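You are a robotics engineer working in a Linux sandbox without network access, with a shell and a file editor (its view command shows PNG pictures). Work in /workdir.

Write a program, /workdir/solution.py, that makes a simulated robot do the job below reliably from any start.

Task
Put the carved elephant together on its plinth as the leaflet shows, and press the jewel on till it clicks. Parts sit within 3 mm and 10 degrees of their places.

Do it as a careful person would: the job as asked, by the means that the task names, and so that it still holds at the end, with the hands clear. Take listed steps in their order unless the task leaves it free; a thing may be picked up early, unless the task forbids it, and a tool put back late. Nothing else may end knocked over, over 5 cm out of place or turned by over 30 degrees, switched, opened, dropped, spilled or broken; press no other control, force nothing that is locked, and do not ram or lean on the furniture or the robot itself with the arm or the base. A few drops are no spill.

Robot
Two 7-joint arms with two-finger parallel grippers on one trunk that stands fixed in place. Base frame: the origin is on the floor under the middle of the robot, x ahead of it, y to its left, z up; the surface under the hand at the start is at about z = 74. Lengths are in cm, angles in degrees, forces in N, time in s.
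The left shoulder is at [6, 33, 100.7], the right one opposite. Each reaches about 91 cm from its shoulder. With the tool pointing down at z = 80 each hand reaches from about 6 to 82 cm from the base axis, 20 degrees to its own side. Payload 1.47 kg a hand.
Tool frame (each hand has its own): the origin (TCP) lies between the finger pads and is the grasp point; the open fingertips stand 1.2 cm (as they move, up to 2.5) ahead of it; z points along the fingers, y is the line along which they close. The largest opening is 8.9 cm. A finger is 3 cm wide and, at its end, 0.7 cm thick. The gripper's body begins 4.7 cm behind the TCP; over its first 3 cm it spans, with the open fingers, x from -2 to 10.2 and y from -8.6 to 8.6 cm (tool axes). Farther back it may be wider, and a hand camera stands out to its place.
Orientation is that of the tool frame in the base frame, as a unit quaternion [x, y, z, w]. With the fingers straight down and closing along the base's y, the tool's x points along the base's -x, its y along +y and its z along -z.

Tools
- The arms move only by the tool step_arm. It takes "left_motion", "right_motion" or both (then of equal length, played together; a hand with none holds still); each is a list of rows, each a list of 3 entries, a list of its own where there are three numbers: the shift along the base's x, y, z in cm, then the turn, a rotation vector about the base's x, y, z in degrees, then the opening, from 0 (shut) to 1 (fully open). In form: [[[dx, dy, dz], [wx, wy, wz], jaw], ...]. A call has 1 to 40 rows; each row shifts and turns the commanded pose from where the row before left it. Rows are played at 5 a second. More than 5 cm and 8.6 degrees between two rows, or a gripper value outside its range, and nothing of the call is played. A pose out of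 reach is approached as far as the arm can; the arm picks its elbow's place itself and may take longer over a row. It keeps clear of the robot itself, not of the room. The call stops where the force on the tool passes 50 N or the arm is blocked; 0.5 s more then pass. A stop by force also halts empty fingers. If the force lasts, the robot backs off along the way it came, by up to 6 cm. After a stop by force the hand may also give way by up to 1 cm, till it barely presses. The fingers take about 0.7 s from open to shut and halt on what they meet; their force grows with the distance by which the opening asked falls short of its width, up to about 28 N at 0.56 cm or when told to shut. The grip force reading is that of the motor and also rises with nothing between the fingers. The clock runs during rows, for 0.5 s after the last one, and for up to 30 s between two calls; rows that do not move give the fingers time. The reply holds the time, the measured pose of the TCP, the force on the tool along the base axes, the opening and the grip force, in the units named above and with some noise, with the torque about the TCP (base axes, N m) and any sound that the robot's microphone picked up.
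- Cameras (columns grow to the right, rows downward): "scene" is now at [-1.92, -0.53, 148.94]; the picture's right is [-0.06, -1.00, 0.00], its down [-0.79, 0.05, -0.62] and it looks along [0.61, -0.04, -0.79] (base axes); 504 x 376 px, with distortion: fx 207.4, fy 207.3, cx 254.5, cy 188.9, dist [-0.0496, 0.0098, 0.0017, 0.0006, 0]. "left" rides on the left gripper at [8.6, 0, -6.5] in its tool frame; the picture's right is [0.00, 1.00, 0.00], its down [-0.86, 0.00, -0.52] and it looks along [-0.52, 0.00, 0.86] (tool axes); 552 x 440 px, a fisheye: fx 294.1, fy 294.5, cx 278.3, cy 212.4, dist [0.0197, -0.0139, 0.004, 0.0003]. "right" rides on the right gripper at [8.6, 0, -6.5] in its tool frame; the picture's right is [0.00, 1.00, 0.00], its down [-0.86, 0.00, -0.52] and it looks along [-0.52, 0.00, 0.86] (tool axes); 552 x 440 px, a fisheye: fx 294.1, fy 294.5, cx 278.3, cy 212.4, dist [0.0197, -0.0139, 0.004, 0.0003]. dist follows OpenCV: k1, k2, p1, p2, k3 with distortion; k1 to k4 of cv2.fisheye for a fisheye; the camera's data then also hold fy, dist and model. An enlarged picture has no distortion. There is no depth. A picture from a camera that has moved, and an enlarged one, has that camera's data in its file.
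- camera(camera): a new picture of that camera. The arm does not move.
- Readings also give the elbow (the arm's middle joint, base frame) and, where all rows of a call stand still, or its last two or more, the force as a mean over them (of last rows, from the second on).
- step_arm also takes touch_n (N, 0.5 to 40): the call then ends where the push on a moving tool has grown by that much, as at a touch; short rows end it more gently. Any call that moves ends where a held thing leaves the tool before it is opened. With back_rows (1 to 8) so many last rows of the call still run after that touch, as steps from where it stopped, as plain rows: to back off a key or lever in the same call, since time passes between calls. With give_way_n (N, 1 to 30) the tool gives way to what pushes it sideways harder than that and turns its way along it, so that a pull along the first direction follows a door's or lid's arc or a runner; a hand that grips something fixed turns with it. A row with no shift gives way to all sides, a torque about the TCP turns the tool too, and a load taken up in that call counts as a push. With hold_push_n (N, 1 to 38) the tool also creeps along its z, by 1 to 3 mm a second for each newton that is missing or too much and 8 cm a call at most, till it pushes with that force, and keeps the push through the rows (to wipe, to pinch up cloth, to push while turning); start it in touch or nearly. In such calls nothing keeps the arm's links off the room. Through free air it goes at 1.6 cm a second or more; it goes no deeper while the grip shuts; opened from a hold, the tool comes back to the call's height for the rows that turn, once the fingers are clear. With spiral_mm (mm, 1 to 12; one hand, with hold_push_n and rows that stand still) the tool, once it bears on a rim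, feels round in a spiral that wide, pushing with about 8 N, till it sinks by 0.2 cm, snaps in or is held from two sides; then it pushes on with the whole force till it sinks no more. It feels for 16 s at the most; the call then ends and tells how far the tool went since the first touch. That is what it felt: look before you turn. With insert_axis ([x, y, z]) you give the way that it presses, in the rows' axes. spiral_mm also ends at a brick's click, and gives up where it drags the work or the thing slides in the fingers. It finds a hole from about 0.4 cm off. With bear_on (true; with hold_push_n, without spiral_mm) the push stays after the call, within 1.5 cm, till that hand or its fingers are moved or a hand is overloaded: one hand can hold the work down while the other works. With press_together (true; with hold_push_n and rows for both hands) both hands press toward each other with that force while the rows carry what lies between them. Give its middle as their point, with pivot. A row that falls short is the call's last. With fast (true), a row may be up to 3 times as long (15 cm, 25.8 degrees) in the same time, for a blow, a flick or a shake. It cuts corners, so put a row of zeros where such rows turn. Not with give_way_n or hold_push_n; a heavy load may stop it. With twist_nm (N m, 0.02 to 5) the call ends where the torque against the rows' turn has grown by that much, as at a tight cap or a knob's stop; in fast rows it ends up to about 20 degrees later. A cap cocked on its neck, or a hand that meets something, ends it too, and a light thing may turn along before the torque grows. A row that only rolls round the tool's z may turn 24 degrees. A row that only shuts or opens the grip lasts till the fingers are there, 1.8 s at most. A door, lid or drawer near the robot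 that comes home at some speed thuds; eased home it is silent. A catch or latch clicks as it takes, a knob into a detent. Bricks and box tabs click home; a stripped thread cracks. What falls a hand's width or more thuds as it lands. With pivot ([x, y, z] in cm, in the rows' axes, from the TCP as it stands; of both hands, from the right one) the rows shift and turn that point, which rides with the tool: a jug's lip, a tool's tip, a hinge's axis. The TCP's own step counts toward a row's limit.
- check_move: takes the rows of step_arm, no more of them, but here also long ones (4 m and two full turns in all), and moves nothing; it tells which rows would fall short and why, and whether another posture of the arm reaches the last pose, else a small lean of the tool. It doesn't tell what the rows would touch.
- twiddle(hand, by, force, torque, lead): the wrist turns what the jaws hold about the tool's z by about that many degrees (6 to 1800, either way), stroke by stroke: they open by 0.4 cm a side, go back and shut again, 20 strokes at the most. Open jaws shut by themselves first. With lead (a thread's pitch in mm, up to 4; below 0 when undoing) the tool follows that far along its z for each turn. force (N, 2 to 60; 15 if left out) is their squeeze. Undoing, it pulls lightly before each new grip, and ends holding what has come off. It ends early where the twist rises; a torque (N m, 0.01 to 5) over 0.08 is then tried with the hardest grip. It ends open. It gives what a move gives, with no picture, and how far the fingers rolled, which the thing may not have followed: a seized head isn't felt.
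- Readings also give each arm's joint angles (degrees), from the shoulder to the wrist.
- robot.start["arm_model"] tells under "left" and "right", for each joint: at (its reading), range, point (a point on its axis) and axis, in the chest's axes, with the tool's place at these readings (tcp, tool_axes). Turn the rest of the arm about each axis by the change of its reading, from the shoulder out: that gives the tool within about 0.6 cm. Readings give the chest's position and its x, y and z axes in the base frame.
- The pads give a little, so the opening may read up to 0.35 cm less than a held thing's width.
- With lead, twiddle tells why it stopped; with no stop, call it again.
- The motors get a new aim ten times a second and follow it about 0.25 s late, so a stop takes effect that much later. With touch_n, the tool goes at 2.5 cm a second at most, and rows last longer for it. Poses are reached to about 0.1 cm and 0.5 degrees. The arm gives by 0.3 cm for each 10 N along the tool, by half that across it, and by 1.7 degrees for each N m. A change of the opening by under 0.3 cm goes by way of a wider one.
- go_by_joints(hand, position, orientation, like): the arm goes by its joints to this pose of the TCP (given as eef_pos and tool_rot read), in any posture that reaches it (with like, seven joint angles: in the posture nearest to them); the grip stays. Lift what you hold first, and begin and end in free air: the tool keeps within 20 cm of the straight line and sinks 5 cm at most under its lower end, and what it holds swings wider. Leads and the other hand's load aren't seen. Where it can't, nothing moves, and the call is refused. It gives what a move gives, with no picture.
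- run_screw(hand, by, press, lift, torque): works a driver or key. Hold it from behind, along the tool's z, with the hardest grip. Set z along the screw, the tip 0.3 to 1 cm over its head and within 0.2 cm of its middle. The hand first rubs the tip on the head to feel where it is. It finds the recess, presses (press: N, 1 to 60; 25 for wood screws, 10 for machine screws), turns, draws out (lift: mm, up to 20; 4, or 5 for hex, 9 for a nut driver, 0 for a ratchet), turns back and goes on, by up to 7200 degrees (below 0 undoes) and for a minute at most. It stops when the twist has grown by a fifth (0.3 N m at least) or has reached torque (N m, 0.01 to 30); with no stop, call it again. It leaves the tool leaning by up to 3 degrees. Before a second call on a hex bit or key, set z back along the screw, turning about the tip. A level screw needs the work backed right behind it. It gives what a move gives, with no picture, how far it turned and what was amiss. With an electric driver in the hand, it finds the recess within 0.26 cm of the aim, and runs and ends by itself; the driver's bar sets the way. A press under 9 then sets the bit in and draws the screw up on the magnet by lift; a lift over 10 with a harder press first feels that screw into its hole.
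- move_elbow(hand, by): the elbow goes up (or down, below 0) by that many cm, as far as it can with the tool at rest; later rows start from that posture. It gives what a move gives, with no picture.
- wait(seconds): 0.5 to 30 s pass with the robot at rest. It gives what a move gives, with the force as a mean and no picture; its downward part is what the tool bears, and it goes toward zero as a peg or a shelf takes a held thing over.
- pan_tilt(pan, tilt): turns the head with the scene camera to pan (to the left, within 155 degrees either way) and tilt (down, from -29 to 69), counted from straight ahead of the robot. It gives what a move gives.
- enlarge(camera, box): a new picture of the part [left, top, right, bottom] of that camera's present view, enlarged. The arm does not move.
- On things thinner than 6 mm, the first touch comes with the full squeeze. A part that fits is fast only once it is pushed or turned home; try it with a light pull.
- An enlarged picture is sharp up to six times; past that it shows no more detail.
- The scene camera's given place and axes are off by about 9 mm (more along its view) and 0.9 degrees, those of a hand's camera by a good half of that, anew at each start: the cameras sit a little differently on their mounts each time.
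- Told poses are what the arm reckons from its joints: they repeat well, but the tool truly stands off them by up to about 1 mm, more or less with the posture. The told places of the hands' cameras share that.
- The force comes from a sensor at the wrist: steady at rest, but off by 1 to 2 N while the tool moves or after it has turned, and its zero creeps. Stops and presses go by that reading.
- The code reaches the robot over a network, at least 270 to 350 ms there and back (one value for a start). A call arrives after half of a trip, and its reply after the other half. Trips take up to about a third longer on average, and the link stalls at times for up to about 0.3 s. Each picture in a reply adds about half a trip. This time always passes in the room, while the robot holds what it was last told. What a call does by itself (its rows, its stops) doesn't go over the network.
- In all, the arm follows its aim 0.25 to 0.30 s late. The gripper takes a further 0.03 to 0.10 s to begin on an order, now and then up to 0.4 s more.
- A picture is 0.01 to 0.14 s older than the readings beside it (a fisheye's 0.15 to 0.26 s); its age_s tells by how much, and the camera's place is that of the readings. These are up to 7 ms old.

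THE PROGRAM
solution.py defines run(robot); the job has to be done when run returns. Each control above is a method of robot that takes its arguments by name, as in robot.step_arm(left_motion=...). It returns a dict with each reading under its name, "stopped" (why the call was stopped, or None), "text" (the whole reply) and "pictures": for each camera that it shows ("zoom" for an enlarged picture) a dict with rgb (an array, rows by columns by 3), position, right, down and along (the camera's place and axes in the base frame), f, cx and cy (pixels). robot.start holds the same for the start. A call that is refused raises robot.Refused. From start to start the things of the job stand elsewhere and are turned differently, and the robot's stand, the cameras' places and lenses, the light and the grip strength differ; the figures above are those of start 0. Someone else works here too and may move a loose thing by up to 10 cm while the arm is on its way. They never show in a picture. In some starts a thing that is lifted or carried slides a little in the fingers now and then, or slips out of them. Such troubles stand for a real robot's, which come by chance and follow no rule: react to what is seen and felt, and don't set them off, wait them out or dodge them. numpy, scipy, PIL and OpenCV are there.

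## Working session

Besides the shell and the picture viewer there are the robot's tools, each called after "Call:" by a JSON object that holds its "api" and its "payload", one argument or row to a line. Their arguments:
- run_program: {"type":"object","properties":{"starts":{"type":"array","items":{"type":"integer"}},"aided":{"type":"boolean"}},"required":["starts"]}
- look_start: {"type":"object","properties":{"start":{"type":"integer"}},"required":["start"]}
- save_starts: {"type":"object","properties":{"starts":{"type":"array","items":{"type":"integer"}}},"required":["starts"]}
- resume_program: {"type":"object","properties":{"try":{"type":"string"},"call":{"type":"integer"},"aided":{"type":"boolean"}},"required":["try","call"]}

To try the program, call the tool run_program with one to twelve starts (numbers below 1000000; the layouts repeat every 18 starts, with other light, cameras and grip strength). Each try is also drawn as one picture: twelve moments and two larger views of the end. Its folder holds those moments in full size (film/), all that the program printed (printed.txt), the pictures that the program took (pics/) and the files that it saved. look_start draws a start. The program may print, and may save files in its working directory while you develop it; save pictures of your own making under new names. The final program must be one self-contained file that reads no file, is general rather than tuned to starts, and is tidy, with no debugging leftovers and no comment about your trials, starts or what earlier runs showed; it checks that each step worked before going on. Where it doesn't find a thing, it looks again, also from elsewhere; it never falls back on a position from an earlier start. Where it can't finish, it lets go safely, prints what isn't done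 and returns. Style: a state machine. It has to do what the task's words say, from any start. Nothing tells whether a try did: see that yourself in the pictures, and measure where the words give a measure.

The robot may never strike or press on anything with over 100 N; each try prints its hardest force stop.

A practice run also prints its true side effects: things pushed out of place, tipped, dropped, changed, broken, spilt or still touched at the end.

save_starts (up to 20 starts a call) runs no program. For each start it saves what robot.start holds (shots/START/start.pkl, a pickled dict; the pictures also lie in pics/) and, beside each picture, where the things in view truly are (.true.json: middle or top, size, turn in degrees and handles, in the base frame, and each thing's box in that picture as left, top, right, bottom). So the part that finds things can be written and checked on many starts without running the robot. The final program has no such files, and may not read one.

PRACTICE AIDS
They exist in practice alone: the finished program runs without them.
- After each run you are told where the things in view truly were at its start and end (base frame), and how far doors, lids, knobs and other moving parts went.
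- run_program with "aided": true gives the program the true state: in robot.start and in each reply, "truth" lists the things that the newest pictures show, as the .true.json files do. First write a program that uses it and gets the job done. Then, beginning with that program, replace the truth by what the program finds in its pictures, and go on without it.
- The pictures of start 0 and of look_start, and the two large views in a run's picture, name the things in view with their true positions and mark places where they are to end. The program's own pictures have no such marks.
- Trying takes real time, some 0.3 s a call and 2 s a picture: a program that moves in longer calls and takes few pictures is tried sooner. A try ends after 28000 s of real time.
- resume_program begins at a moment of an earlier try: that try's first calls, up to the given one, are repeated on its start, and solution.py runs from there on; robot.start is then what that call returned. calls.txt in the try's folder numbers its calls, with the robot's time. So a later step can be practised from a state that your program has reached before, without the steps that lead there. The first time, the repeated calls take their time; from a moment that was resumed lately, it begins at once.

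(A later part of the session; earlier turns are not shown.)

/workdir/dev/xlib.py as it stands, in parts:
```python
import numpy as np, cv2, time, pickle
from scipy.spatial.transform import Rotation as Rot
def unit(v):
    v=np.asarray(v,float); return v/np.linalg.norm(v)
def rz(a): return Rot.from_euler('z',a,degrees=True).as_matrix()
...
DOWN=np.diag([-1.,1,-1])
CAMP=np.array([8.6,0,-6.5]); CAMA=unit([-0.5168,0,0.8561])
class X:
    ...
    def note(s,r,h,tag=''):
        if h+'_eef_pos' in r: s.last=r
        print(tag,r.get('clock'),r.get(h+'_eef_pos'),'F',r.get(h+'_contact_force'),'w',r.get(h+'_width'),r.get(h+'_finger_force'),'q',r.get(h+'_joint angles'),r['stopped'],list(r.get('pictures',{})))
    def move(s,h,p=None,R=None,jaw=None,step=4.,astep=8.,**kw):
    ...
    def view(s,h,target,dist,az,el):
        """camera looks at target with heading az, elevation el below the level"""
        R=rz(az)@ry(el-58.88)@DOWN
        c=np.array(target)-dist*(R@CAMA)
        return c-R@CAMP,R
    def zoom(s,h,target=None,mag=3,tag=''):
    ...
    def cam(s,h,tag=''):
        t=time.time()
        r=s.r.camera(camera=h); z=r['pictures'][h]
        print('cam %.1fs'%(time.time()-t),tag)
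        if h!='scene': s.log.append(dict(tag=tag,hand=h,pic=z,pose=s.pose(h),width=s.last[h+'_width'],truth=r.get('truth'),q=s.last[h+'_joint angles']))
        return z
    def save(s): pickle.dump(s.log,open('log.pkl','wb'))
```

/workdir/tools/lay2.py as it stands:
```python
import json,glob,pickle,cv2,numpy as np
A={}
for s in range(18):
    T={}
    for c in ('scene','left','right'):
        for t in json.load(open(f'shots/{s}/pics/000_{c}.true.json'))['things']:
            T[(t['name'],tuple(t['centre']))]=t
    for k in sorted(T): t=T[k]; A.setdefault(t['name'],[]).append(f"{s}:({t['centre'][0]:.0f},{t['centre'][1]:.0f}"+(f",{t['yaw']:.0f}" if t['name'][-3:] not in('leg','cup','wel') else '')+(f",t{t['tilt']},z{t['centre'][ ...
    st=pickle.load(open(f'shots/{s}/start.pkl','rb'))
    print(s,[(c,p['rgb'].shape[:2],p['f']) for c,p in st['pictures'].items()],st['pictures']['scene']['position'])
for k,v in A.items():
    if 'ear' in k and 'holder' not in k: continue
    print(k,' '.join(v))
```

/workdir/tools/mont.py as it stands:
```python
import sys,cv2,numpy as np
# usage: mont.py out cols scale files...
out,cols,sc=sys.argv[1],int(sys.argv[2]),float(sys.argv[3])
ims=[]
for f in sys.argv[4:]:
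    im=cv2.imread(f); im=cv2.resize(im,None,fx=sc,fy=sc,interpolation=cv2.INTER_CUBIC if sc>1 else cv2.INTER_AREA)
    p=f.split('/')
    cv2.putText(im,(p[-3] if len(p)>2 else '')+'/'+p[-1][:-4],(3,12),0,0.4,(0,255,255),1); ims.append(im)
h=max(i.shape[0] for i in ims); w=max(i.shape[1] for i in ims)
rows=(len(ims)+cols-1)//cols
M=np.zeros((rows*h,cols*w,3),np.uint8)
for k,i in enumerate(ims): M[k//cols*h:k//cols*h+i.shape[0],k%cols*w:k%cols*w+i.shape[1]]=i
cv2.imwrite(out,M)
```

View /workdir/v/a.png

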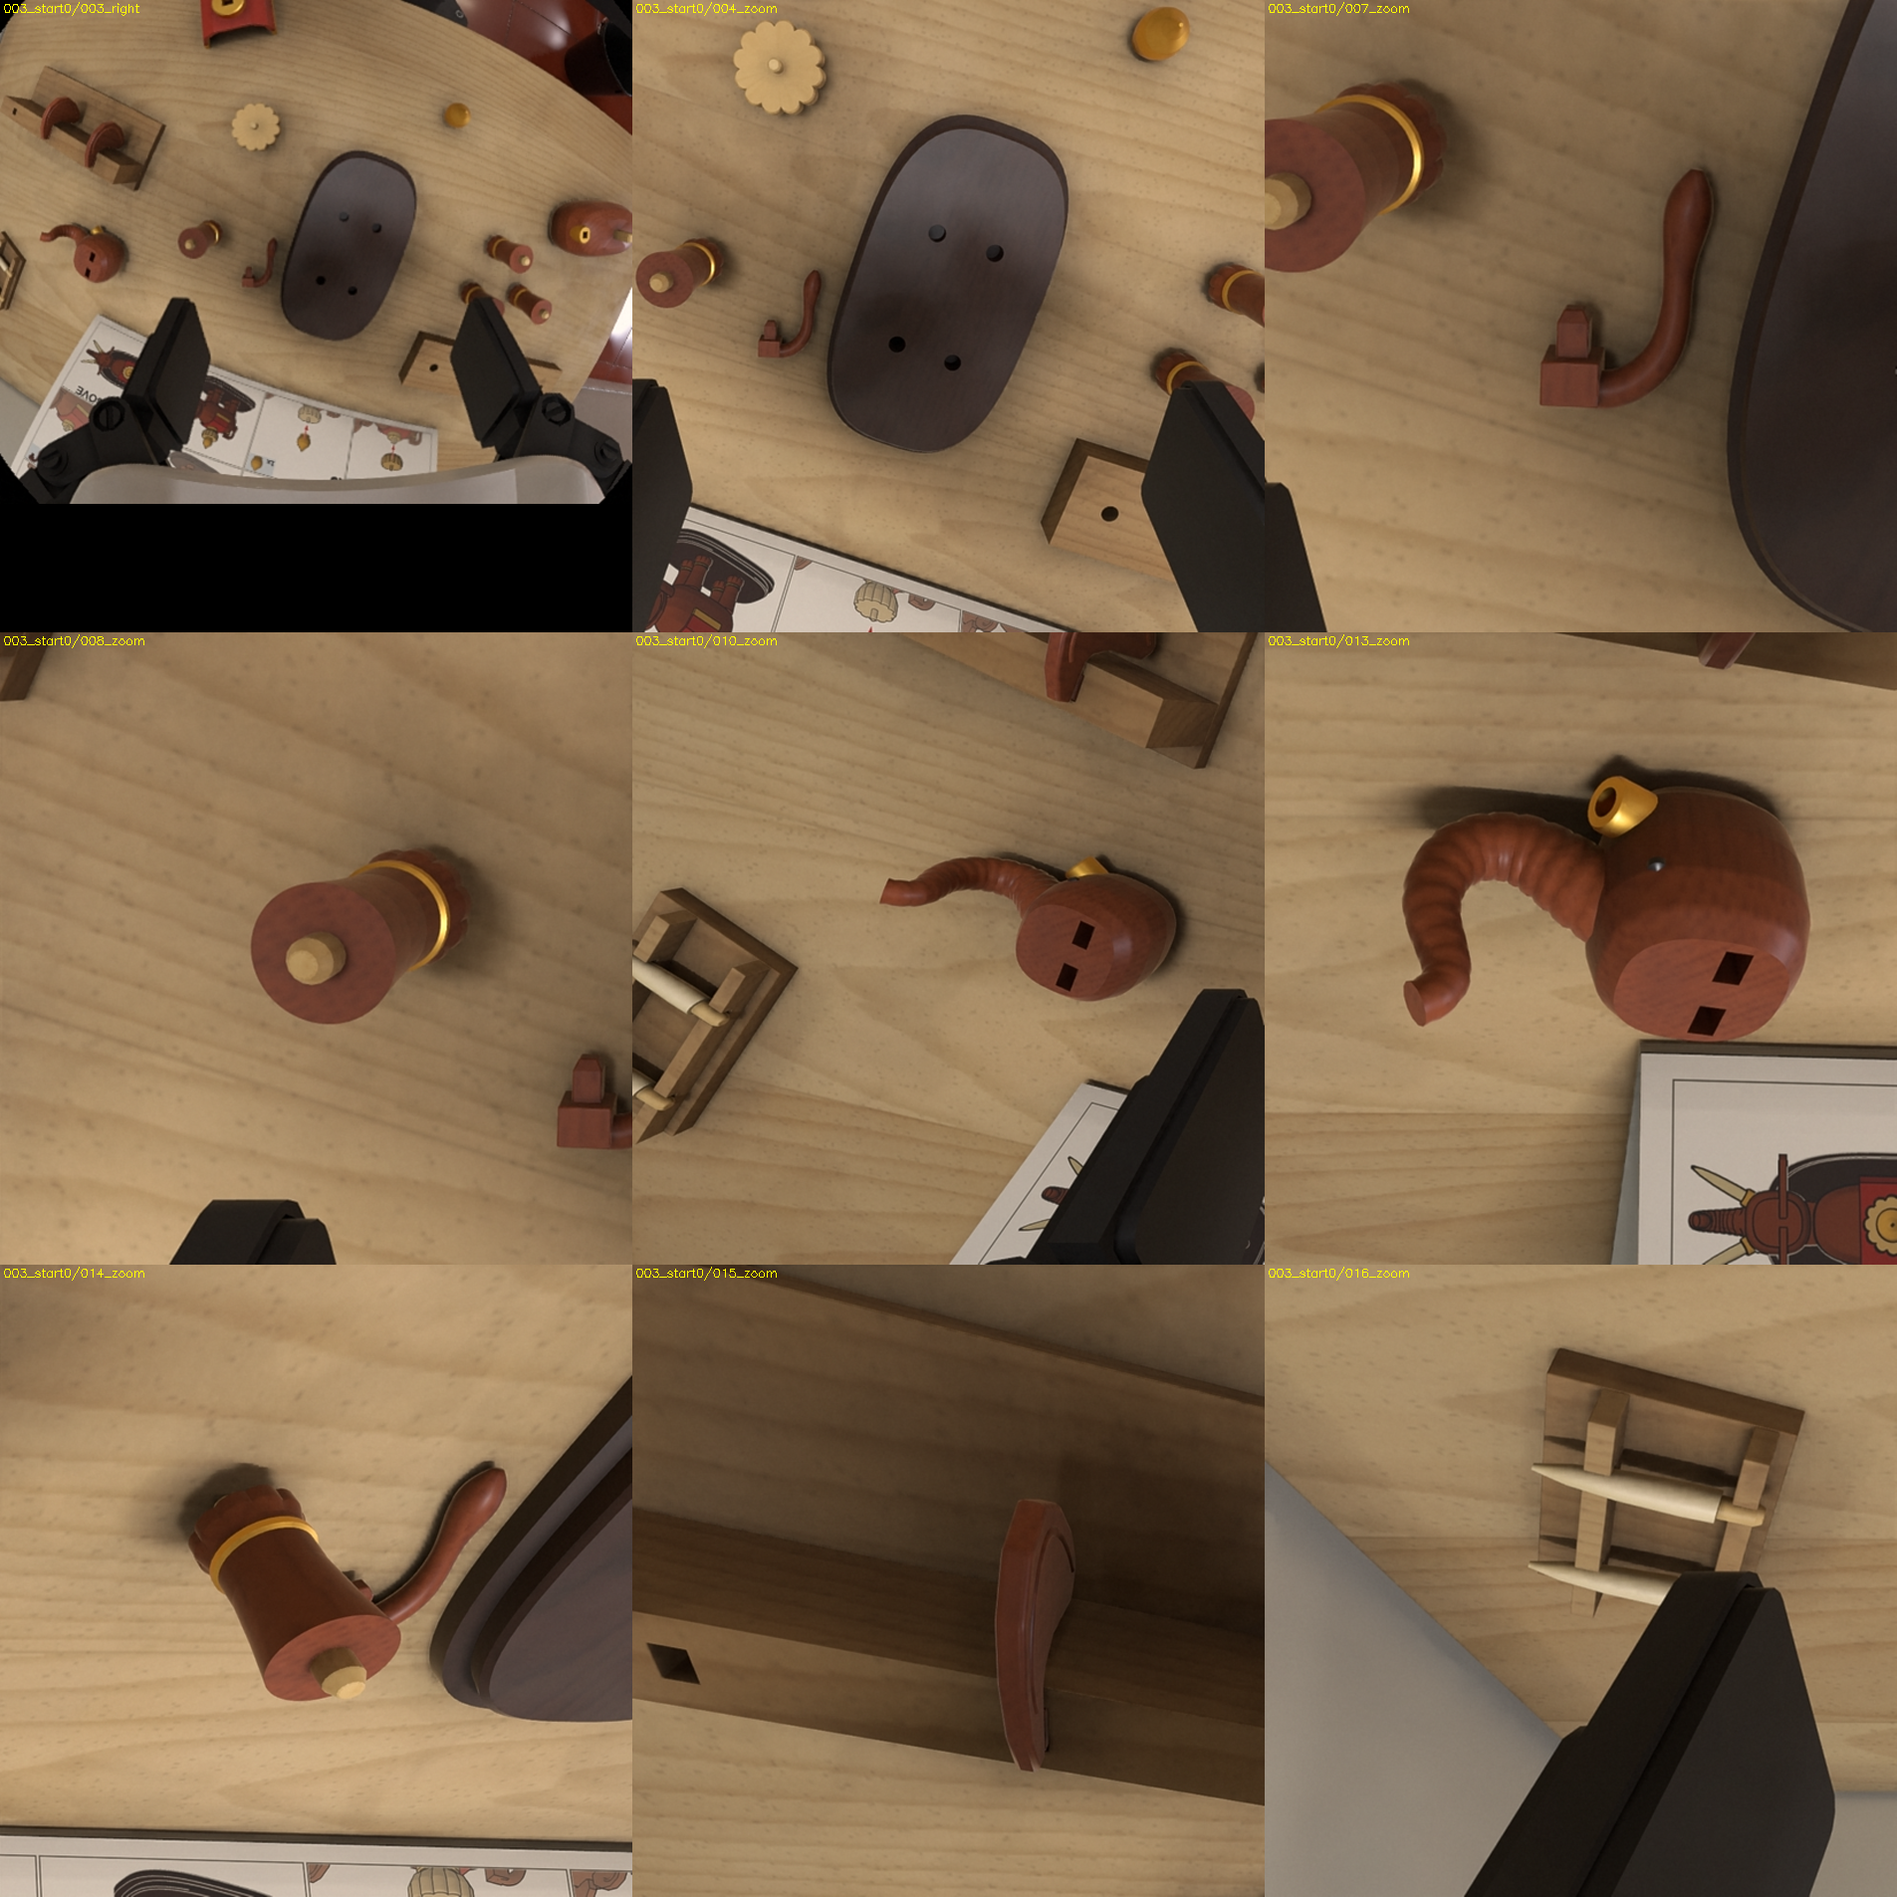

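View /workdir/v/b.png

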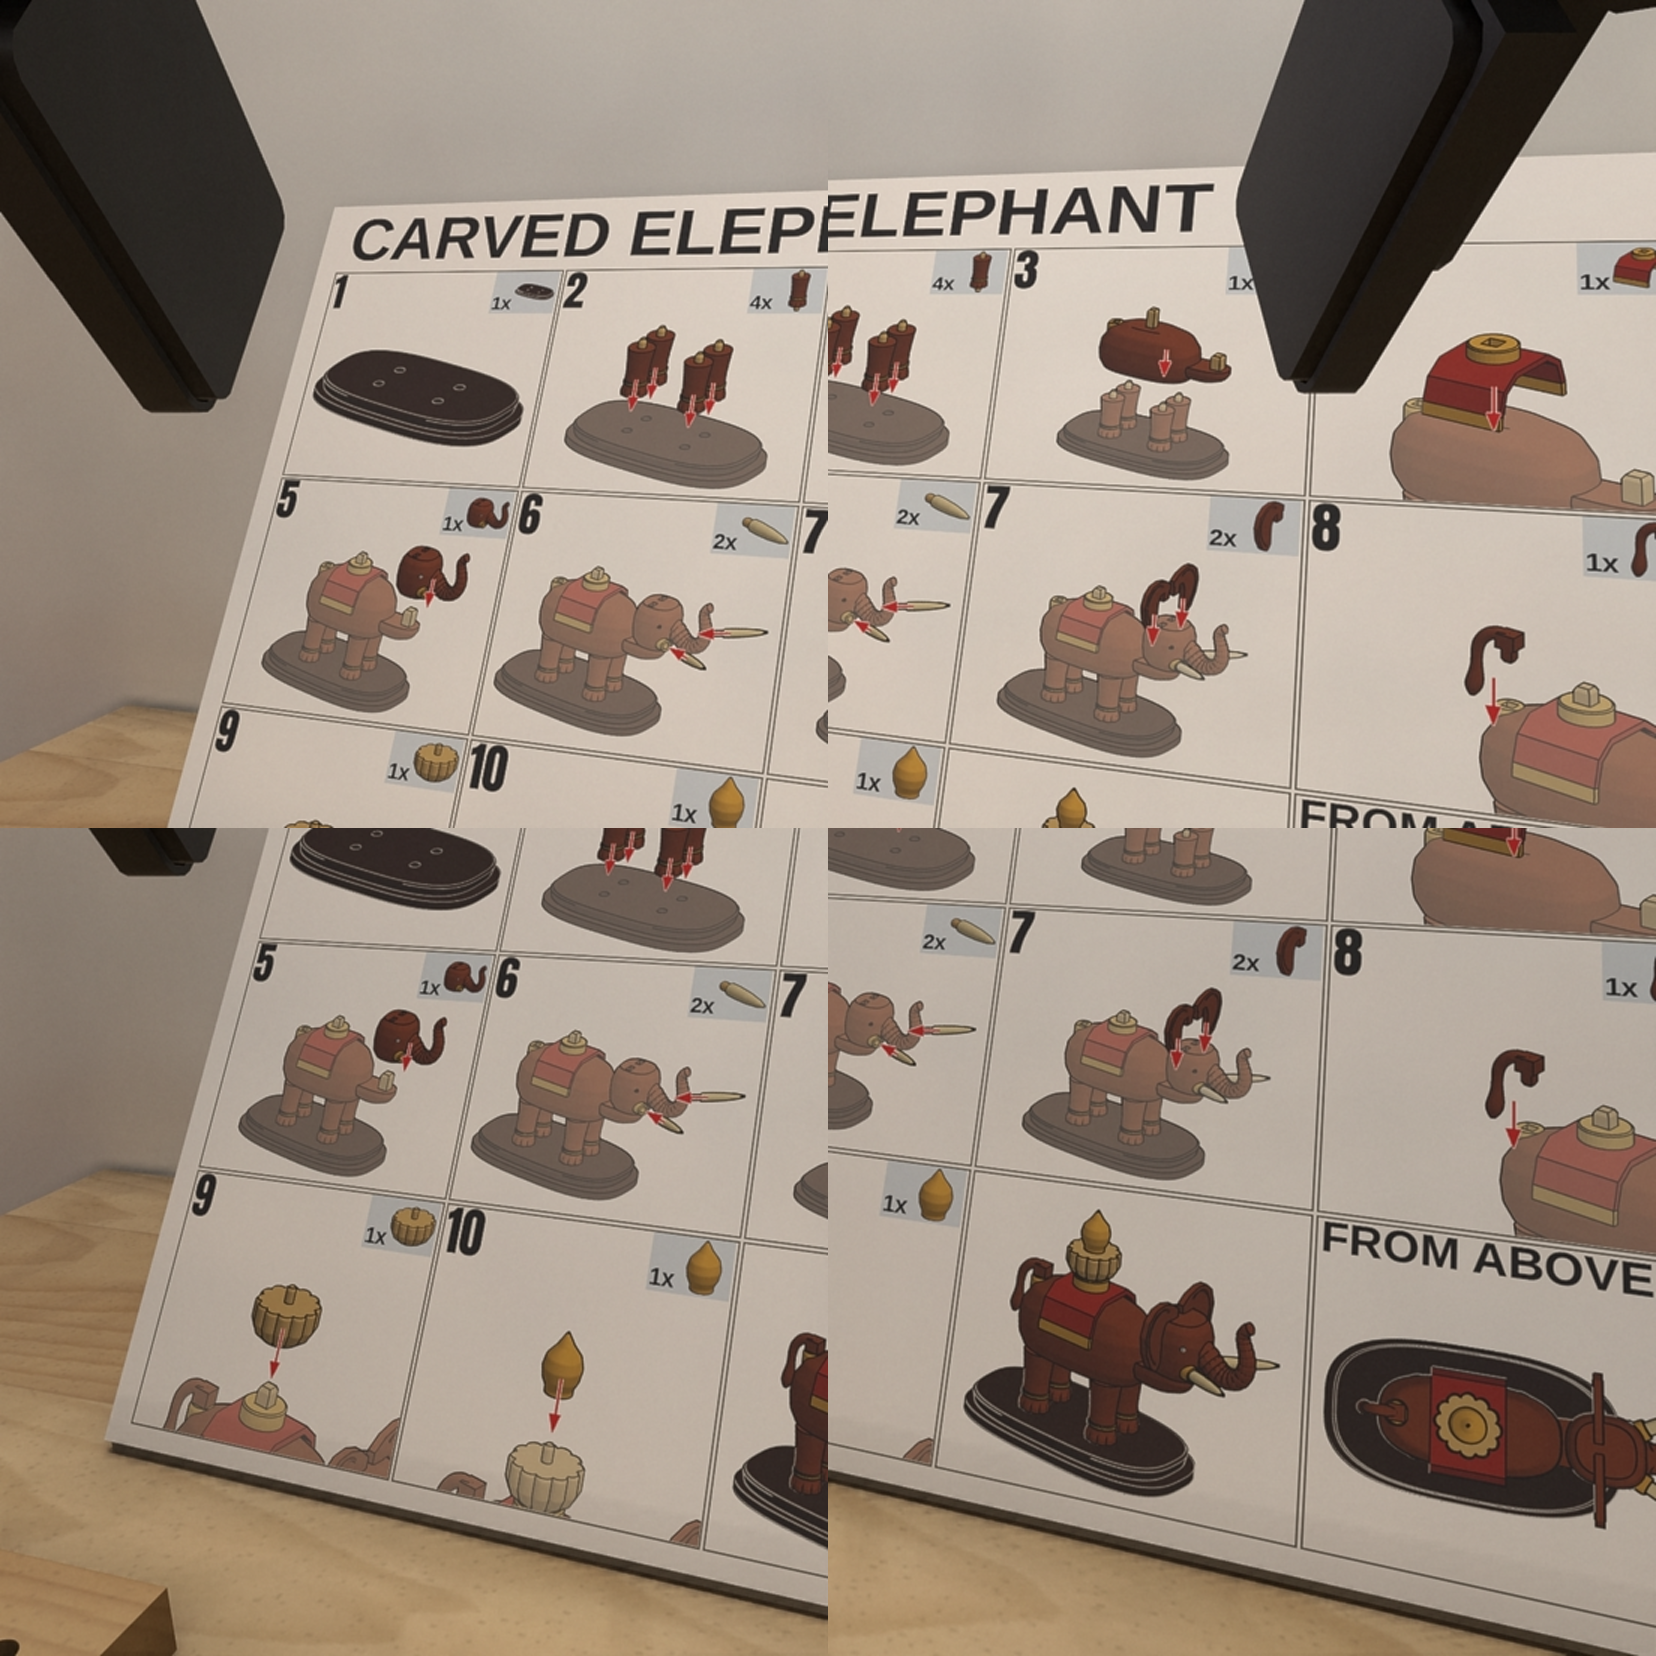

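```bash
cd /workdir
cat >> dev/xlib.py <<'EOF'

def skew(v): return np.array([[0,-v[2],v[1]],[v[2],0,-v[0]],[-v[1],v[0],0]])
class Kin:
    def __init__(s,start,h):
        m=start['arm_model'][h]; C=np.array(start['chest axes']).T; c=np.array(start['chest position'])
        s.at=np.radians(m['at']); s.lo,s.hi=np.radians(m['range']).T
        s.pt=np.array(m['point'])@C.T+c; s.ax=np.array([unit(a) for a in m['axis']])@C.T
        s.tcp=C@m['tcp']+c; s.R=Rot.from_matrix(C@np.array(m['tool_axes']).T).as_matrix()
        s.K=[skew(a) for a in s.ax]
    def fk(s,q):
        n=len(q); R=np.tile(np.eye(3),(n,1,1)); t=np.zeros((n,3)); P=np.zeros((n,7,3)); A=np.zeros((n,7,3))
        for j in range(7):
            P[:,j]=R@s.pt[j]+t; A[:,j]=R@s.ax[j]
            a=(q[:,j]-s.at[j])[:,None,None]
            R=R@(np.eye(3)+np.sin(a)*s.K[j]+(1-np.cos(a))*(s.K[j]@s.K[j])); t=P[:,j]-R@s.pt[j]
        return R@s.tcp+t,R@s.R,P,A
    def ik(s,p,Rg,q,it=60):
        q=q.copy()
        for _ in range(it):
            t,R,P,A=s.fk(q)
            e=np.hstack([(p-t)/30,Rot.from_matrix(Rg@R.transpose(0,2,1)).as_rotvec()])
            J=np.concatenate([np.cross(A,t[:,None]-P)/30,A],2).transpose(0,2,1)
            Ji=J.transpose(0,2,1)@np.linalg.inv(J@J.transpose(0,2,1)+0.003*np.eye(6))
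            g=np.zeros_like(q); g[:,2]=-0.2*q[:,2]*(_<it-15); g[:,4]=-0.05*q[:,4]*(_<it-15)
            d=(Ji@(e-(J@g[...,None])[...,0])[...,None])[...,0]+g
            d*=np.minimum(1,0.4/np.abs(d).max(1).clip(1e-9))[:,None]
            q+=d; q[:,6]=(q[:,6]+np.pi)%(2*np.pi)-np.pi
            q[:,:6]=np.clip(q[:,:6],s.lo[:6]+.05,s.hi[:6]-.05)
        return q,(np.linalg.norm(e,axis=1)<0.003)&(np.abs(q[:,6])<s.hi[6]-.02)&(q[:,3]>0.4)
def goj(x,h,p,R,tag=''):
    k=Kin(x.r.start,h) if 'arm_model' in x.r.start else None
    q0=np.radians([x.last[h+'_joint angles']]); q0=np.vstack([q0,np.radians([[20,0,0,100,0,80,0]])])
    q,ok=k.ik(np.array(p,float),R,q0)
    if not ok.any(): print('no ik',tag); return False
    q=q[np.argmax(ok)]
    t=time.time()
    try: r=x.r.go_by_joints(hand=h,position=list(map(float,p)),orientation=Rot.from_matrix(R).as_quat().tolist(),like=np.degrees(q).tolist())
    except x.r.Refused as e: print('refused',e); return False
    x.note(r,h,'goj %.1fs %s %s'%(time.time()-t,np.round(p,2),np.degrees(q).round(1))); return True
EOF
sed -i "s/print('zoom %.1fs'.*/print('zoom',tag,box)/" dev/xlib.py
cat > dev/e2.py <<'EOF'
def run(robot):
    x=X(robot)
    G=np.array([42,-8,100.])
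    goj(x,'left',*x.view('left',G+[0,0,3],30,-90,0))
    for yaw,jaws in((-90,(1,0.66,0.33,0.1,0)),(-179,(0,1)),(90,(1,0.33,0))):
        goj(x,'right',G,rz(yaw)@DOWN)
        for j in jaws:
            x.move('right',jaw=j)
            x.zoom('left',G+[0,0,3],2.8,'grip')
        x.cam('left'); x.cam('right')
    x.cam('scene')
    x.save()
EOF
cat dev/xlib.py dev/e2.py > solution.py
```

```text
(no output)
```

Call:
{"api": "run_program", "payload": {
  "starts": [0],
  "aided": true
}}

```text
start 0: the program ran to its end; ended at 35 s after 31 calls; force stops 0; side effects: none; picture: runs/004_start0/film.png
truly, at the start (base frame, cm): oval plinth middle [60.6, -2.1, 74.9], turned -1.0 degrees; elephant leg middle [55.6, 11.7, 77.2], turned 141.0 degrees; elephant leg middle [59.4, 16.5, 77.2], turned 169.0 degrees; elephant leg middle [62.8, -14.4, 77.2], turned -49.0 degrees; elephant leg middle [60.7, 11.0, 77.2], turned -166.0 degrees; elephant body middle [48.9, 24.2, 77.9], turned 111.0 degrees; elephant head middle [68.2, -27.1, 77.0], turned -102.0 degrees; elephant ear middle [57.4, -25.4, 78.1], turned 79.0 degrees; elephant ear middle [56.2, -31.9, 78.1], turned 79.0 degrees; elephant tail middle [64.2, -9.3, 74.5], turned -76.0 degrees; wooden tusk middle [75.4, -42.6, 75.7], turned -115.0 degrees; wooden tusk middle [80.0, -44.8, 75.7], turned -115.0 degrees; saddle middle [43.0, -18.4, 76.2], turned 26.0 degrees; lotus cup middle [52.6, -13.0, 75.5], turned 96.0 degrees; flame jewel middle [45.7, 3.3, 75.7], turned -39.0 degrees; ear holder middle [56.1, -31.9, 76.6], turned -101.0 degrees
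truly, at the end (base frame, cm): oval plinth middle [60.6, -2.1, 74.9], turned -1.0 degrees; elephant leg middle [55.6, 11.7, 77.2], turned 141.0 degrees; elephant leg middle [59.4, 16.5, 77.2], turned 169.0 degrees; elephant leg middle [62.8, -14.4, 77.2], turned -49.0 degrees; elephant leg middle [60.7, 11.0, 77.2], turned -166.0 degrees; elephant body middle [48.9, 24.2, 77.9], turned 111.0 degrees; elephant head middle [68.2, -27.1, 77.0], turned -102.0 degrees; elephant ear middle [57.4, -25.4, 78.1], turned 79.0 degrees; elephant ear middle [56.2, -31.9, 78.1], turned 79.0 degrees; elephant tail middle [64.2, -9.3, 74.5], turned -76.0 degrees; wooden tusk middle [75.4, -42.6, 75.7], turned -115.0 degrees; wooden tusk middle [80.0, -44.8, 75.7], turned -115.0 degrees; saddle middle [43.0, -18.4, 76.2], turned 26.0 degrees; lotus cup middle [52.6, -13.0, 75.5], turned 96.0 degrees; flame jewel middle [45.7, 3.3, 75.7], turned -39.0 degrees; ear holder middle [56.1, -31.9, 76.6], turned -101.0 degrees
goj 2.3s [ 42.    11.99 107.  ] [ 21.  -21.4 -15.7 136.7  58.1  69.6  71.4] 5.3 [42.02, 11.97, 107.0] F [0.2, 0.2, -0.2] w 8.88 0.1 q [20.8, -21.5, -15.4, 136.8, 58.2, 69.5, 71.5] None []
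goj 1.8s [ 42.  -8. 100.] [ 3.500e+01 -7.100e+00 -1.000e-01  1.193e+02 -0.000e+00  6.780e+01
 -5.520e+01] 8.5 [41.93, -7.99, 99.93] F [-0.4, -0.1, 0.7] w 8.88 0.1 q [35.9, -7.2, -0.9, 119.5, -0.3, 67.7, -54.9] None []
move 0.5s 9.5 [41.96, -8.02, 99.96] F [-0.6, -0.3, 0.4] w 8.88 0.1 q [35.8, -7.2, -0.9, 119.4, -0.3, 67.7, -55.0] None []
zoom grip [179, 133, 376, 291]
move 0.9s 11.5 [41.96, -8.02, 99.95] F [-0.8, -0.1, 0.5] w 5.89 0.1 q [35.8, -7.2, -0.9, 119.4, -0.3, 67.7, -55.0] None []
zoom grip [179, 133, 376, 291]
move 0.8s 13.5 [41.96, -8.02, 99.95] F [-0.7, -0.4, 0.4] w 2.88 0.1 q [35.8, -7.2, -0.9, 119.4, -0.3, 67.7, -55.0] None []
zoom grip [179, 133, 376, 291]
move 0.6s 15.2 [41.96, -8.02, 99.95] F [-0.7, -0.4, 0.4] w 0.8 0.0 q [35.8, -7.2, -0.9, 119.4, -0.3, 67.7, -55.0] None []
zoom grip [179, 133, 376, 291]
move 0.7s 17.1 [41.96, -8.02, 99.95] F [-0.6, -0.3, 0.4] w 0.0 22.5 q [35.8, -7.2, -0.9, 119.4, -0.3, 67.7, -55.0] None []
zoom grip [179, 133, 376, 291]
cam 1.4s 
cam 1.3s 
goj 1.7s [ 42.  -8. 100.] [ 3.470e+01 -7.100e+00  1.000e-01  1.193e+02  0.000e+00  6.780e+01
  3.380e+01] 21.3 [42.02, -8.02, 99.97] F [-0.6, 0.2, 0.7] w 0.0 22.1 q [29.9, -7.0, 4.6, 119.2, 0.6, 68.0, 33.3] None []
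move 0.6s 22.3 [42.01, -8.02, 99.97] F [-0.6, 0.1, 0.7] w 0.0 22.2 q [29.9, -7.0, 4.6, 119.2, 0.6, 68.0, 33.2] None []
zoom grip [179, 133, 376, 291]
move 0.9s 24.4 [42.01, -8.02, 99.97] F [-0.6, 0.1, 0.7] w 8.88 0.0 q [29.9, -7.0, 4.6, 119.2, 0.6, 68.0, 33.2] None []
zoom grip [179, 133, 376, 291]
cam 1.3s 
cam 1.5s 
goj 1.4s [ 42.  -8. 100.] [ 3.460e+01 -7.100e+00  1.000e-01  1.193e+02  0.000e+00  6.780e+01
  1.248e+02] 28.7 [42.03, -7.99, 99.98] F [-0.3, 0.0, 0.7] w 8.88 0.1 q [30.6, -7.1, 3.9, 119.3, 0.6, 67.8, 124.3] None []
move 0.7s 29.8 [42.03, -7.99, 99.98] F [-0.6, 0.1, 0.6] w 8.88 0.1 q [30.7, -7.1, 3.9, 119.2, 0.6, 67.8, 124.2] None []
zoom grip [179, 133, 376, 291]
move 1.0s 31.7 [42.02, -7.99, 99.98] F [-0.5, 0.1, 0.6] w 2.91 0.0 q [30.7, -7.1, 3.9, 119.2, 0.6, 67.8, 124.2] None []
zoom grip [179, 133, 376, 291]
move 0.8s 33.4 [42.02, -7.99, 99.98] F [-0.4, 0.1, 0.7] w 0.0 20.4 q [30.7, -7.1, 3.9, 119.2, 0.6, 67.8, 124.2] None []
zoom grip [179, 133, 376, 291]
cam 1.5s 
cam 1.6s 
cam 0.9s
```

```bash
cd /workdir; grep -v zoom runs/004_start0/printed.txt | head -48;  python3 tools/mont.py v/a.png 4 0.8 $(ls runs/004_start0/pics/*.png | grep -v 000_ | head -16)
```

```text
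goj 2.3s [ 42.    11.99 107.  ] [ 21.  -21.4 -15.7 136.7  58.1  69.6  71.4] 5.3 [42.02, 11.97, 107.0] F [0.2, 0.2, -0.2] w 8.88 0.1 q [20.8, -21.5, -15.4, 136.8, 58.2, 69.5, 71.5] None []
goj 1.8s [ 42.  -8. 100.] [ 3.500e+01 -7.100e+00 -1.000e-01  1.193e+02 -0.000e+00  6.780e+01
 -5.520e+01] 8.5 [41.93, -7.99, 99.93] F [-0.4, -0.1, 0.7] w 8.88 0.1 q [35.9, -7.2, -0.9, 119.5, -0.3, 67.7, -54.9] None []
move 0.5s 9.5 [41.96, -8.02, 99.96] F [-0.6, -0.3, 0.4] w 8.88 0.1 q [35.8, -7.2, -0.9, 119.4, -0.3, 67.7, -55.0] None []
move 0.9s 11.5 [41.96, -8.02, 99.95] F [-0.8, -0.1, 0.5] w 5.89 0.1 q [35.8, -7.2, -0.9, 119.4, -0.3, 67.7, -55.0] None []
move 0.8s 13.5 [41.96, -8.02, 99.95] F [-0.7, -0.4, 0.4] w 2.88 0.1 q [35.8, -7.2, -0.9, 119.4, -0.3, 67.7, -55.0] None []
move 0.6s 15.2 [41.96, -8.02, 99.95] F [-0.7, -0.4, 0.4] w 0.8 0.0 q [35.8, -7.2, -0.9, 119.4, -0.3, 67.7, -55.0] None []
move 0.7s 17.1 [41.96, -8.02, 99.95] F [-0.6, -0.3, 0.4] w 0.0 22.5 q [35.8, -7.2, -0.9, 119.4, -0.3, 67.7, -55.0] None []
cam 1.4s 
cam 1.3s 
goj 1.7s [ 42.  -8. 100.] [ 3.470e+01 -7.100e+00  1.000e-01  1.193e+02  0.000e+00  6.780e+01
  3.380e+01] 21.3 [42.02, -8.02, 99.97] F [-0.6, 0.2, 0.7] w 0.0 22.1 q [29.9, -7.0, 4.6, 119.2, 0.6, 68.0, 33.3] None []
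move 0.6s 22.3 [42.01, -8.02, 99.97] F [-0.6, 0.1, 0.7] w 0.0 22.2 q [29.9, -7.0, 4.6, 119.2, 0.6, 68.0, 33.2] None []
move 0.9s 24.4 [42.01, -8.02, 99.97] F [-0.6, 0.1, 0.7] w 8.88 0.0 q [29.9, -7.0, 4.6, 119.2, 0.6, 68.0, 33.2] None []
cam 1.3s 
cam 1.5s 
goj 1.4s [ 42.  -8. 100.] [ 3.460e+01 -7.100e+00  1.000e-01  1.193e+02  0.000e+00  6.780e+01
  1.248e+02] 28.7 [42.03, -7.99, 99.98] F [-0.3, 0.0, 0.7] w 8.88 0.1 q [30.6, -7.1, 3.9, 119.3, 0.6, 67.8, 124.3] None []
move 0.7s 29.8 [42.03, -7.99, 99.98] F [-0.6, 0.1, 0.6] w 8.88 0.1 q [30.7, -7.1, 3.9, 119.2, 0.6, 67.8, 124.2] None []
move 1.0s 31.7 [42.02, -7.99, 99.98] F [-0.5, 0.1, 0.6] w 2.91 0.0 q [30.7, -7.1, 3.9, 119.2, 0.6, 67.8, 124.2] None []
move 0.8s 33.4 [42.02, -7.99, 99.98] F [-0.4, 0.1, 0.7] w 0.0 20.4 q [30.7, -7.1, 3.9, 119.2, 0.6, 67.8, 124.2] None []
cam 1.5s 
cam 1.6s 
cam 0.9s 
```

View /workdir/v/a.png

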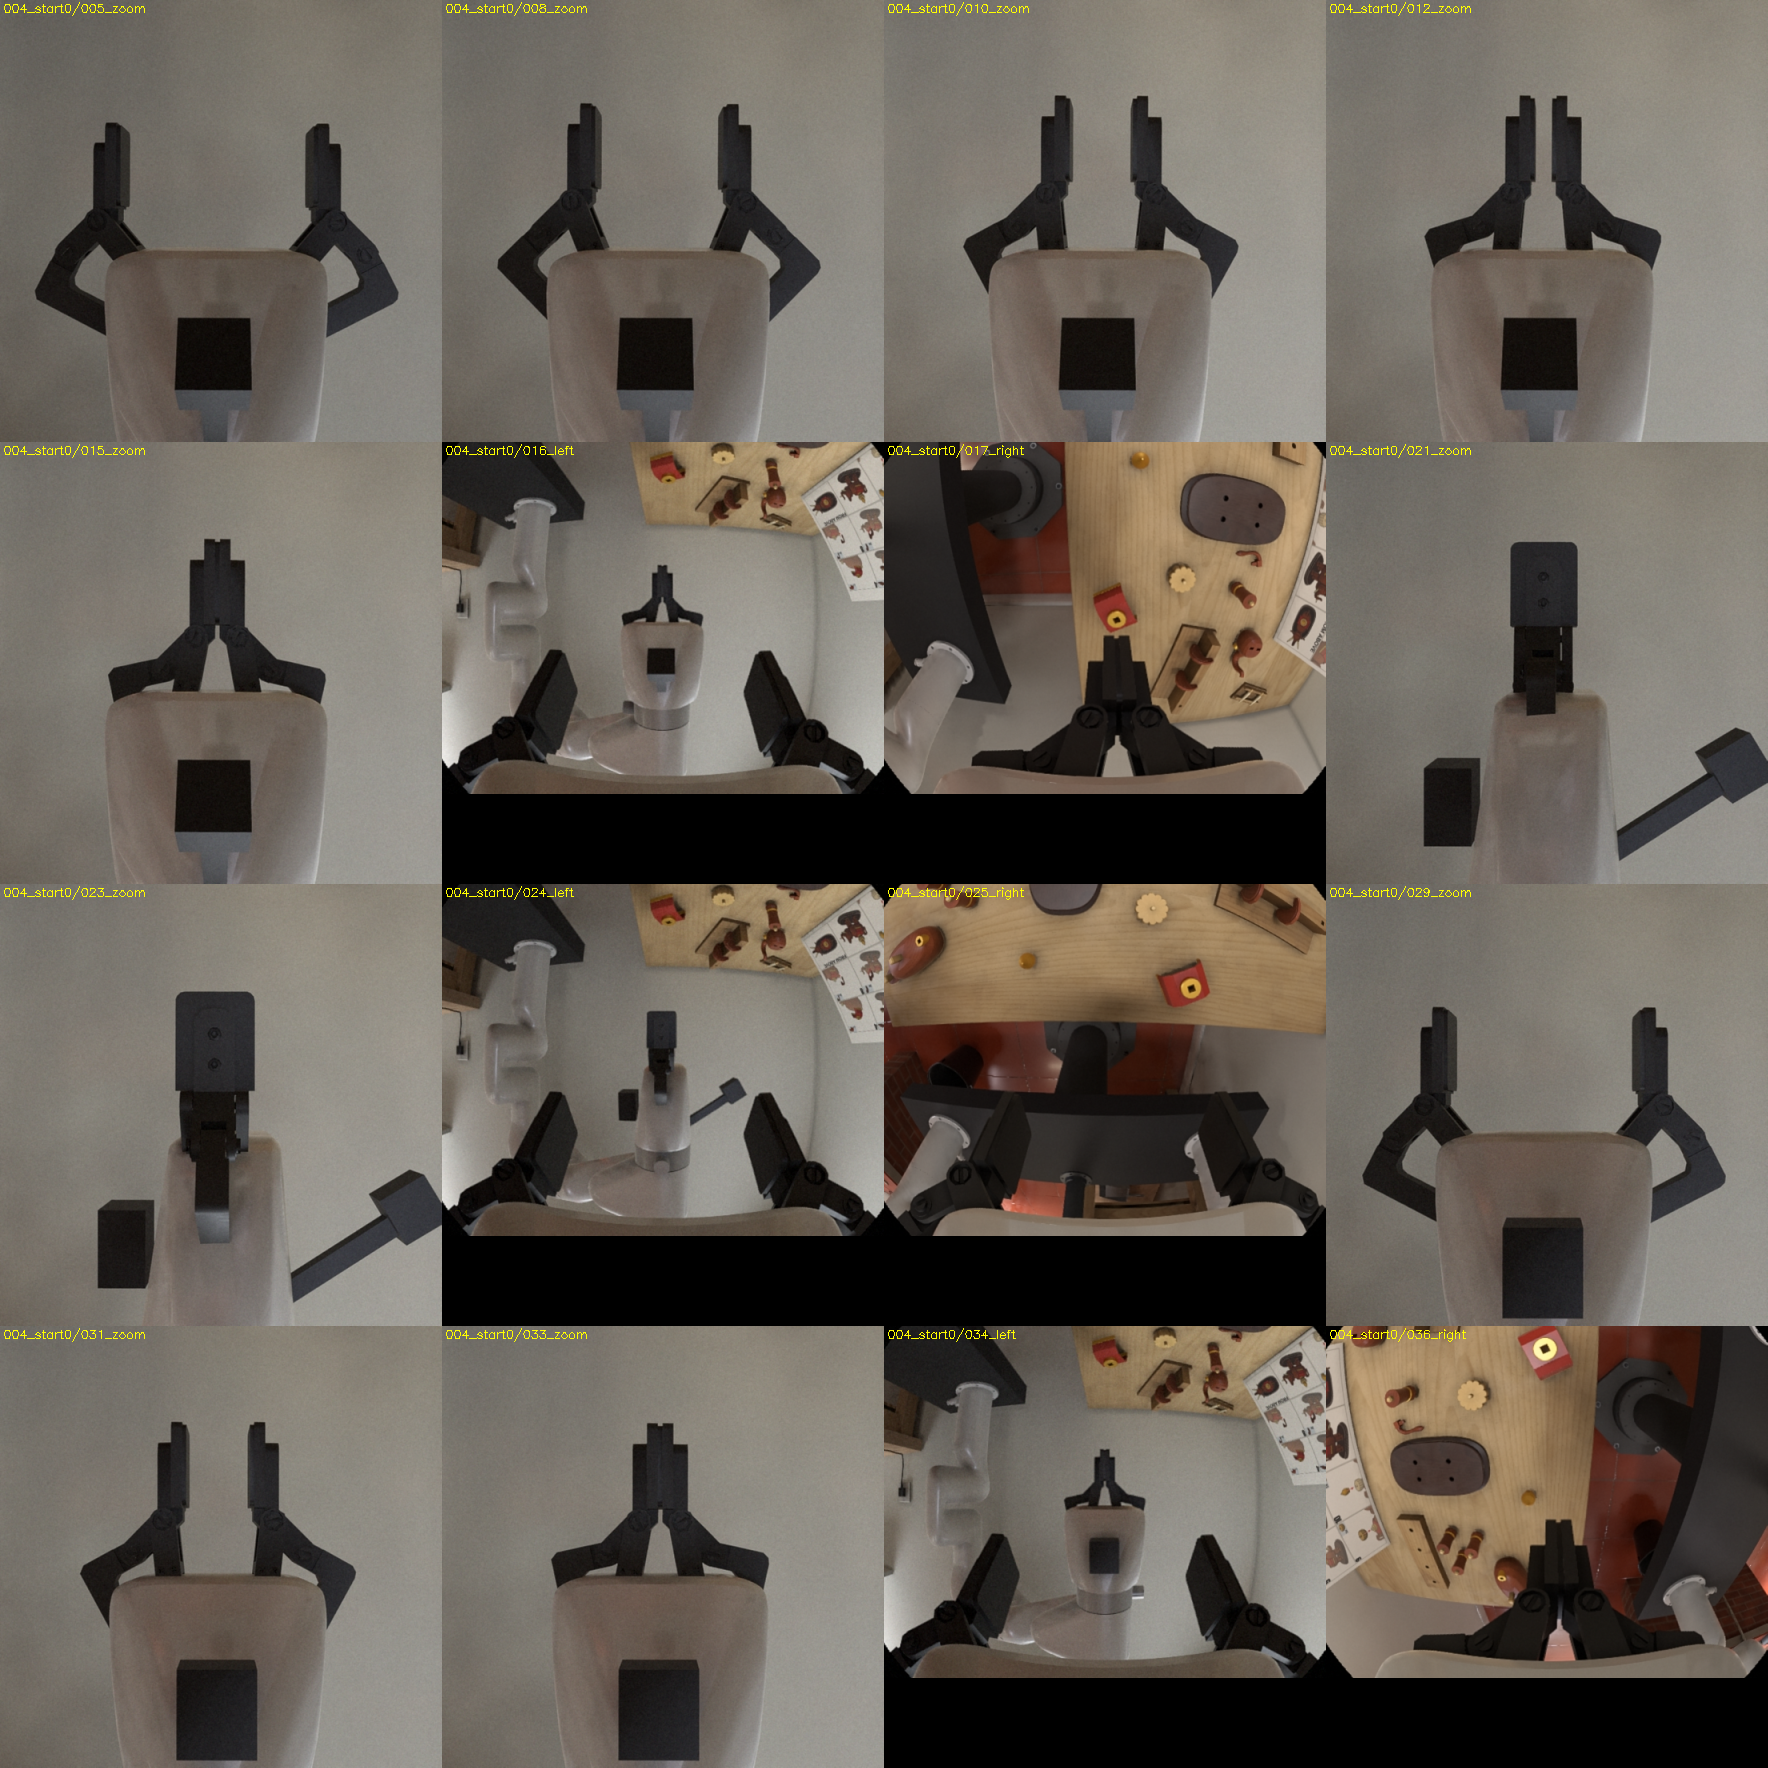

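```bash
cd /workdir; sed -i "s/^import numpy as np, cv2, time, pickle/import numpy as np, cv2, time, pickle, builtins\n_L=open('log.txt','w')\ndef print(*a): builtins.print(*a,file=_L,flush=True)/" dev/xlib.py
cat >> dev/xlib.py <<'EOF'
HS=np.array([[0,5,1,2],[0,-5,1,2],[0,0,1,2],[0,7,-6,3],[0,-7,-6,3],[9,0,-7,3],[-4.5,0,-9,3],[0,0,-10,6],[0,0,-18,5],[0,0,-25,6.]])
def clear(k,q,xmax):
    t,R,P,A=k.fk(q); S=np.einsum('nij,kj->nki',R,HS[:,:3])+t[:,None]
    return (S[...,2]-HS[:,3]>82.5).all() and (S[...,0]+HS[:,3]<xmax).all() and (P[:,3:,2]>89).all() and (S[...,0]-HS[:,3]>16).all()
def tour(x,h,name,T,mag,xmax,views):
    k=Kin(x.r.start,h); n=0
    for az,el,d in views:
        best=None
        for roll in (0,180,90,-90):
            p,R=x.view(h,T,d,az,el); a=R@CAMA; Q=Rot.from_rotvec(a*roll,degrees=True).as_matrix(); c=p+R@CAMP
            R=Q@R; p=c-R@CAMP
            q0=np.radians([x.last[h+'_joint angles']]); q,ok=k.ik(p,R,np.vstack([q0,np.radians([[20,0,0,100,0,80,0]])]))
            if not ok.any(): continue
            q=q[np.argmax(ok)]
            if abs(q[4])>1.7 or not clear(k,q0+np.linspace(0.1,1,15)[:,None]*(q-q0),xmax): continue
            c=np.abs(q-q0).sum()
            if best is None or c<best[0]: best=c,p,R
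        if best and goj(x,h,best[1],best[2]):
            x.r.wait(seconds=0.5); x.last=x.r.wait(seconds=0.5)
            x.zoom(h,T,mag*d/22,name); n+=1
            if n%3==1: x.zoom(h,T,1.6,name+'_wide')
    builtins.print(name,n)
def truths(s):
    import json
    T={}
    for c in ('scene','left','right'):
        for t in json.load(open(f'/workdir/shots/{s}/pics/000_{c}.true.json'))['things']: T[(t['name'],tuple(t['centre']))]=t
    return [T[k] for k in sorted(T)]
EOF
cat > dev/e3.py <<'EOF'
def run(robot):
    x=X(robot); T=truths(8)
    def at(n,i=0): return np.array([t['centre'] for t in T if t['name'].endswith(n)][i])
    V=[(0,88,22),(0,50,24),(-90,55,22),(-90,24,32),(-140,30,30),(180,55,22),(90,55,22),(90,24,32),(30,26,30)]
    goj(x,'left',[30,45,105],rz(-90)@DOWN)
    tour(x,'right','head',at('head'),3.6,76,V)
    tour(x,'right','tusk',at('tusk'),3.8,76,V)
    tour(x,'right','tail',at('tail'),4.5,76,V)
    tour(x,'right','ear',at('ear',0),4,76,V)
    tour(x,'right','leg',at('leg',1),4.2,76,V)
    tour(x,'right','jewel',at('jewel'),5,76,V)
    tour(x,'right','plinth',at('plinth'),1.9,76,V)
    goj(x,'right',[40,-20,108],rz(-90)@DOWN);goj(x,'right',[30,-42,108],rz(-90)@DOWN)
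    tour(x,'left','body',at('body'),2.3,76,[(a,e,d+3) for a,e,d in V]+[(70,22,34),(-110,22,34),(160,22,34)])
    tour(x,'left','saddle',at('saddle'),4,76,V+[(-124,22,34),(-34,22,34)])
    tour(x,'left','cup',at('cup'),5,76,V)
    tour(x,'left','plinth',at('plinth'),1.9,76,V)
    x.save()
EOF
cat dev/xlib.py dev/e3.py > solution.py
```

```text
(no output)
```

Call:
{"api": "run_program", "payload": {
  "starts": [8],
  "aided": true
}}

```text
start 8: the program ran to its end; ended at 499 s after 336 calls; force stops 5, the hardest at 78 N; side effects: none; picture: runs/005_start8/film.png
truly, at the start (base frame, cm): oval plinth middle [51.1, 0.3, 74.9], turned -71.0 degrees; elephant leg middle [40.7, 18.1, 77.2], turned 21.0 degrees; elephant leg middle [31.0, -2.2, 77.2], turned -161.0 degrees; elephant leg middle [67.8, 29.1, 77.2], turned -9.0 degrees; elephant leg middle [39.9, -6.9, 77.2], turned -28.0 degrees; elephant body middle [36.2, 30.8, 77.9], turned 160.0 degrees; elephant head middle [62.0, -21.5, 77.0], turned -92.0 degrees; elephant ear middle [40.4, -16.2, 78.1], turned 86.0 degrees; elephant ear middle [39.9, -22.8, 78.1], turned 86.0 degrees; elephant tail middle [30.4, -37.2, 74.5], turned -66.0 degrees; wooden tusk middle [50.2, -40.3, 75.7], turned -101.0 degrees; wooden tusk middle [55.1, -41.2, 75.7], turned -101.0 degrees; saddle middle [36.7, 4.8, 76.2], turned -124.0 degrees; lotus cup middle [62.8, 0.4, 75.5], turned -166.0 degrees; flame jewel middle [53.9, -13.4, 75.7], turned -25.0 degrees; ear holder middle [39.9, -22.8, 76.6], turned -94.0 degrees
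truly, at the end (base frame, cm): oval plinth middle [51.1, 0.3, 74.9], turned -71.0 degrees; elephant leg middle [40.7, 18.1, 77.2], turned 21.0 degrees; elephant leg middle [31.0, -2.2, 77.2], turned -161.0 degrees; elephant leg middle [67.8, 29.1, 77.2], turned -9.0 degrees; elephant leg middle [39.9, -6.9, 77.2], turned -28.0 degrees; elephant body middle [36.2, 30.8, 77.9], turned 160.0 degrees; elephant head middle [62.0, -21.5, 77.0], turned -92.0 degrees; elephant ear middle [40.4, -16.2, 78.1], turned 86.0 degrees; elephant ear middle [39.9, -22.8, 78.1], turned 86.0 degrees; elephant tail middle [30.4, -37.2, 74.5], turned -66.0 degrees; wooden tusk middle [50.2, -40.3, 75.7], turned -101.0 degrees; wooden tusk middle [55.1, -41.2, 75.7], turned -101.0 degrees; saddle middle [36.7, 4.8, 76.2], turned -124.0 degrees; lotus cup middle [62.8, 0.4, 75.5], turned -166.0 degrees; flame jewel middle [53.9, -13.4, 75.7], turned -25.0 degrees; ear holder middle [39.9, -22.8, 76.6], turned -94.0 degrees
head 6
tusk 8
tail 5
ear 8
leg 7
jewel 8
plinth 5
body 10
saddle 9
cup 3
plinth 7
```

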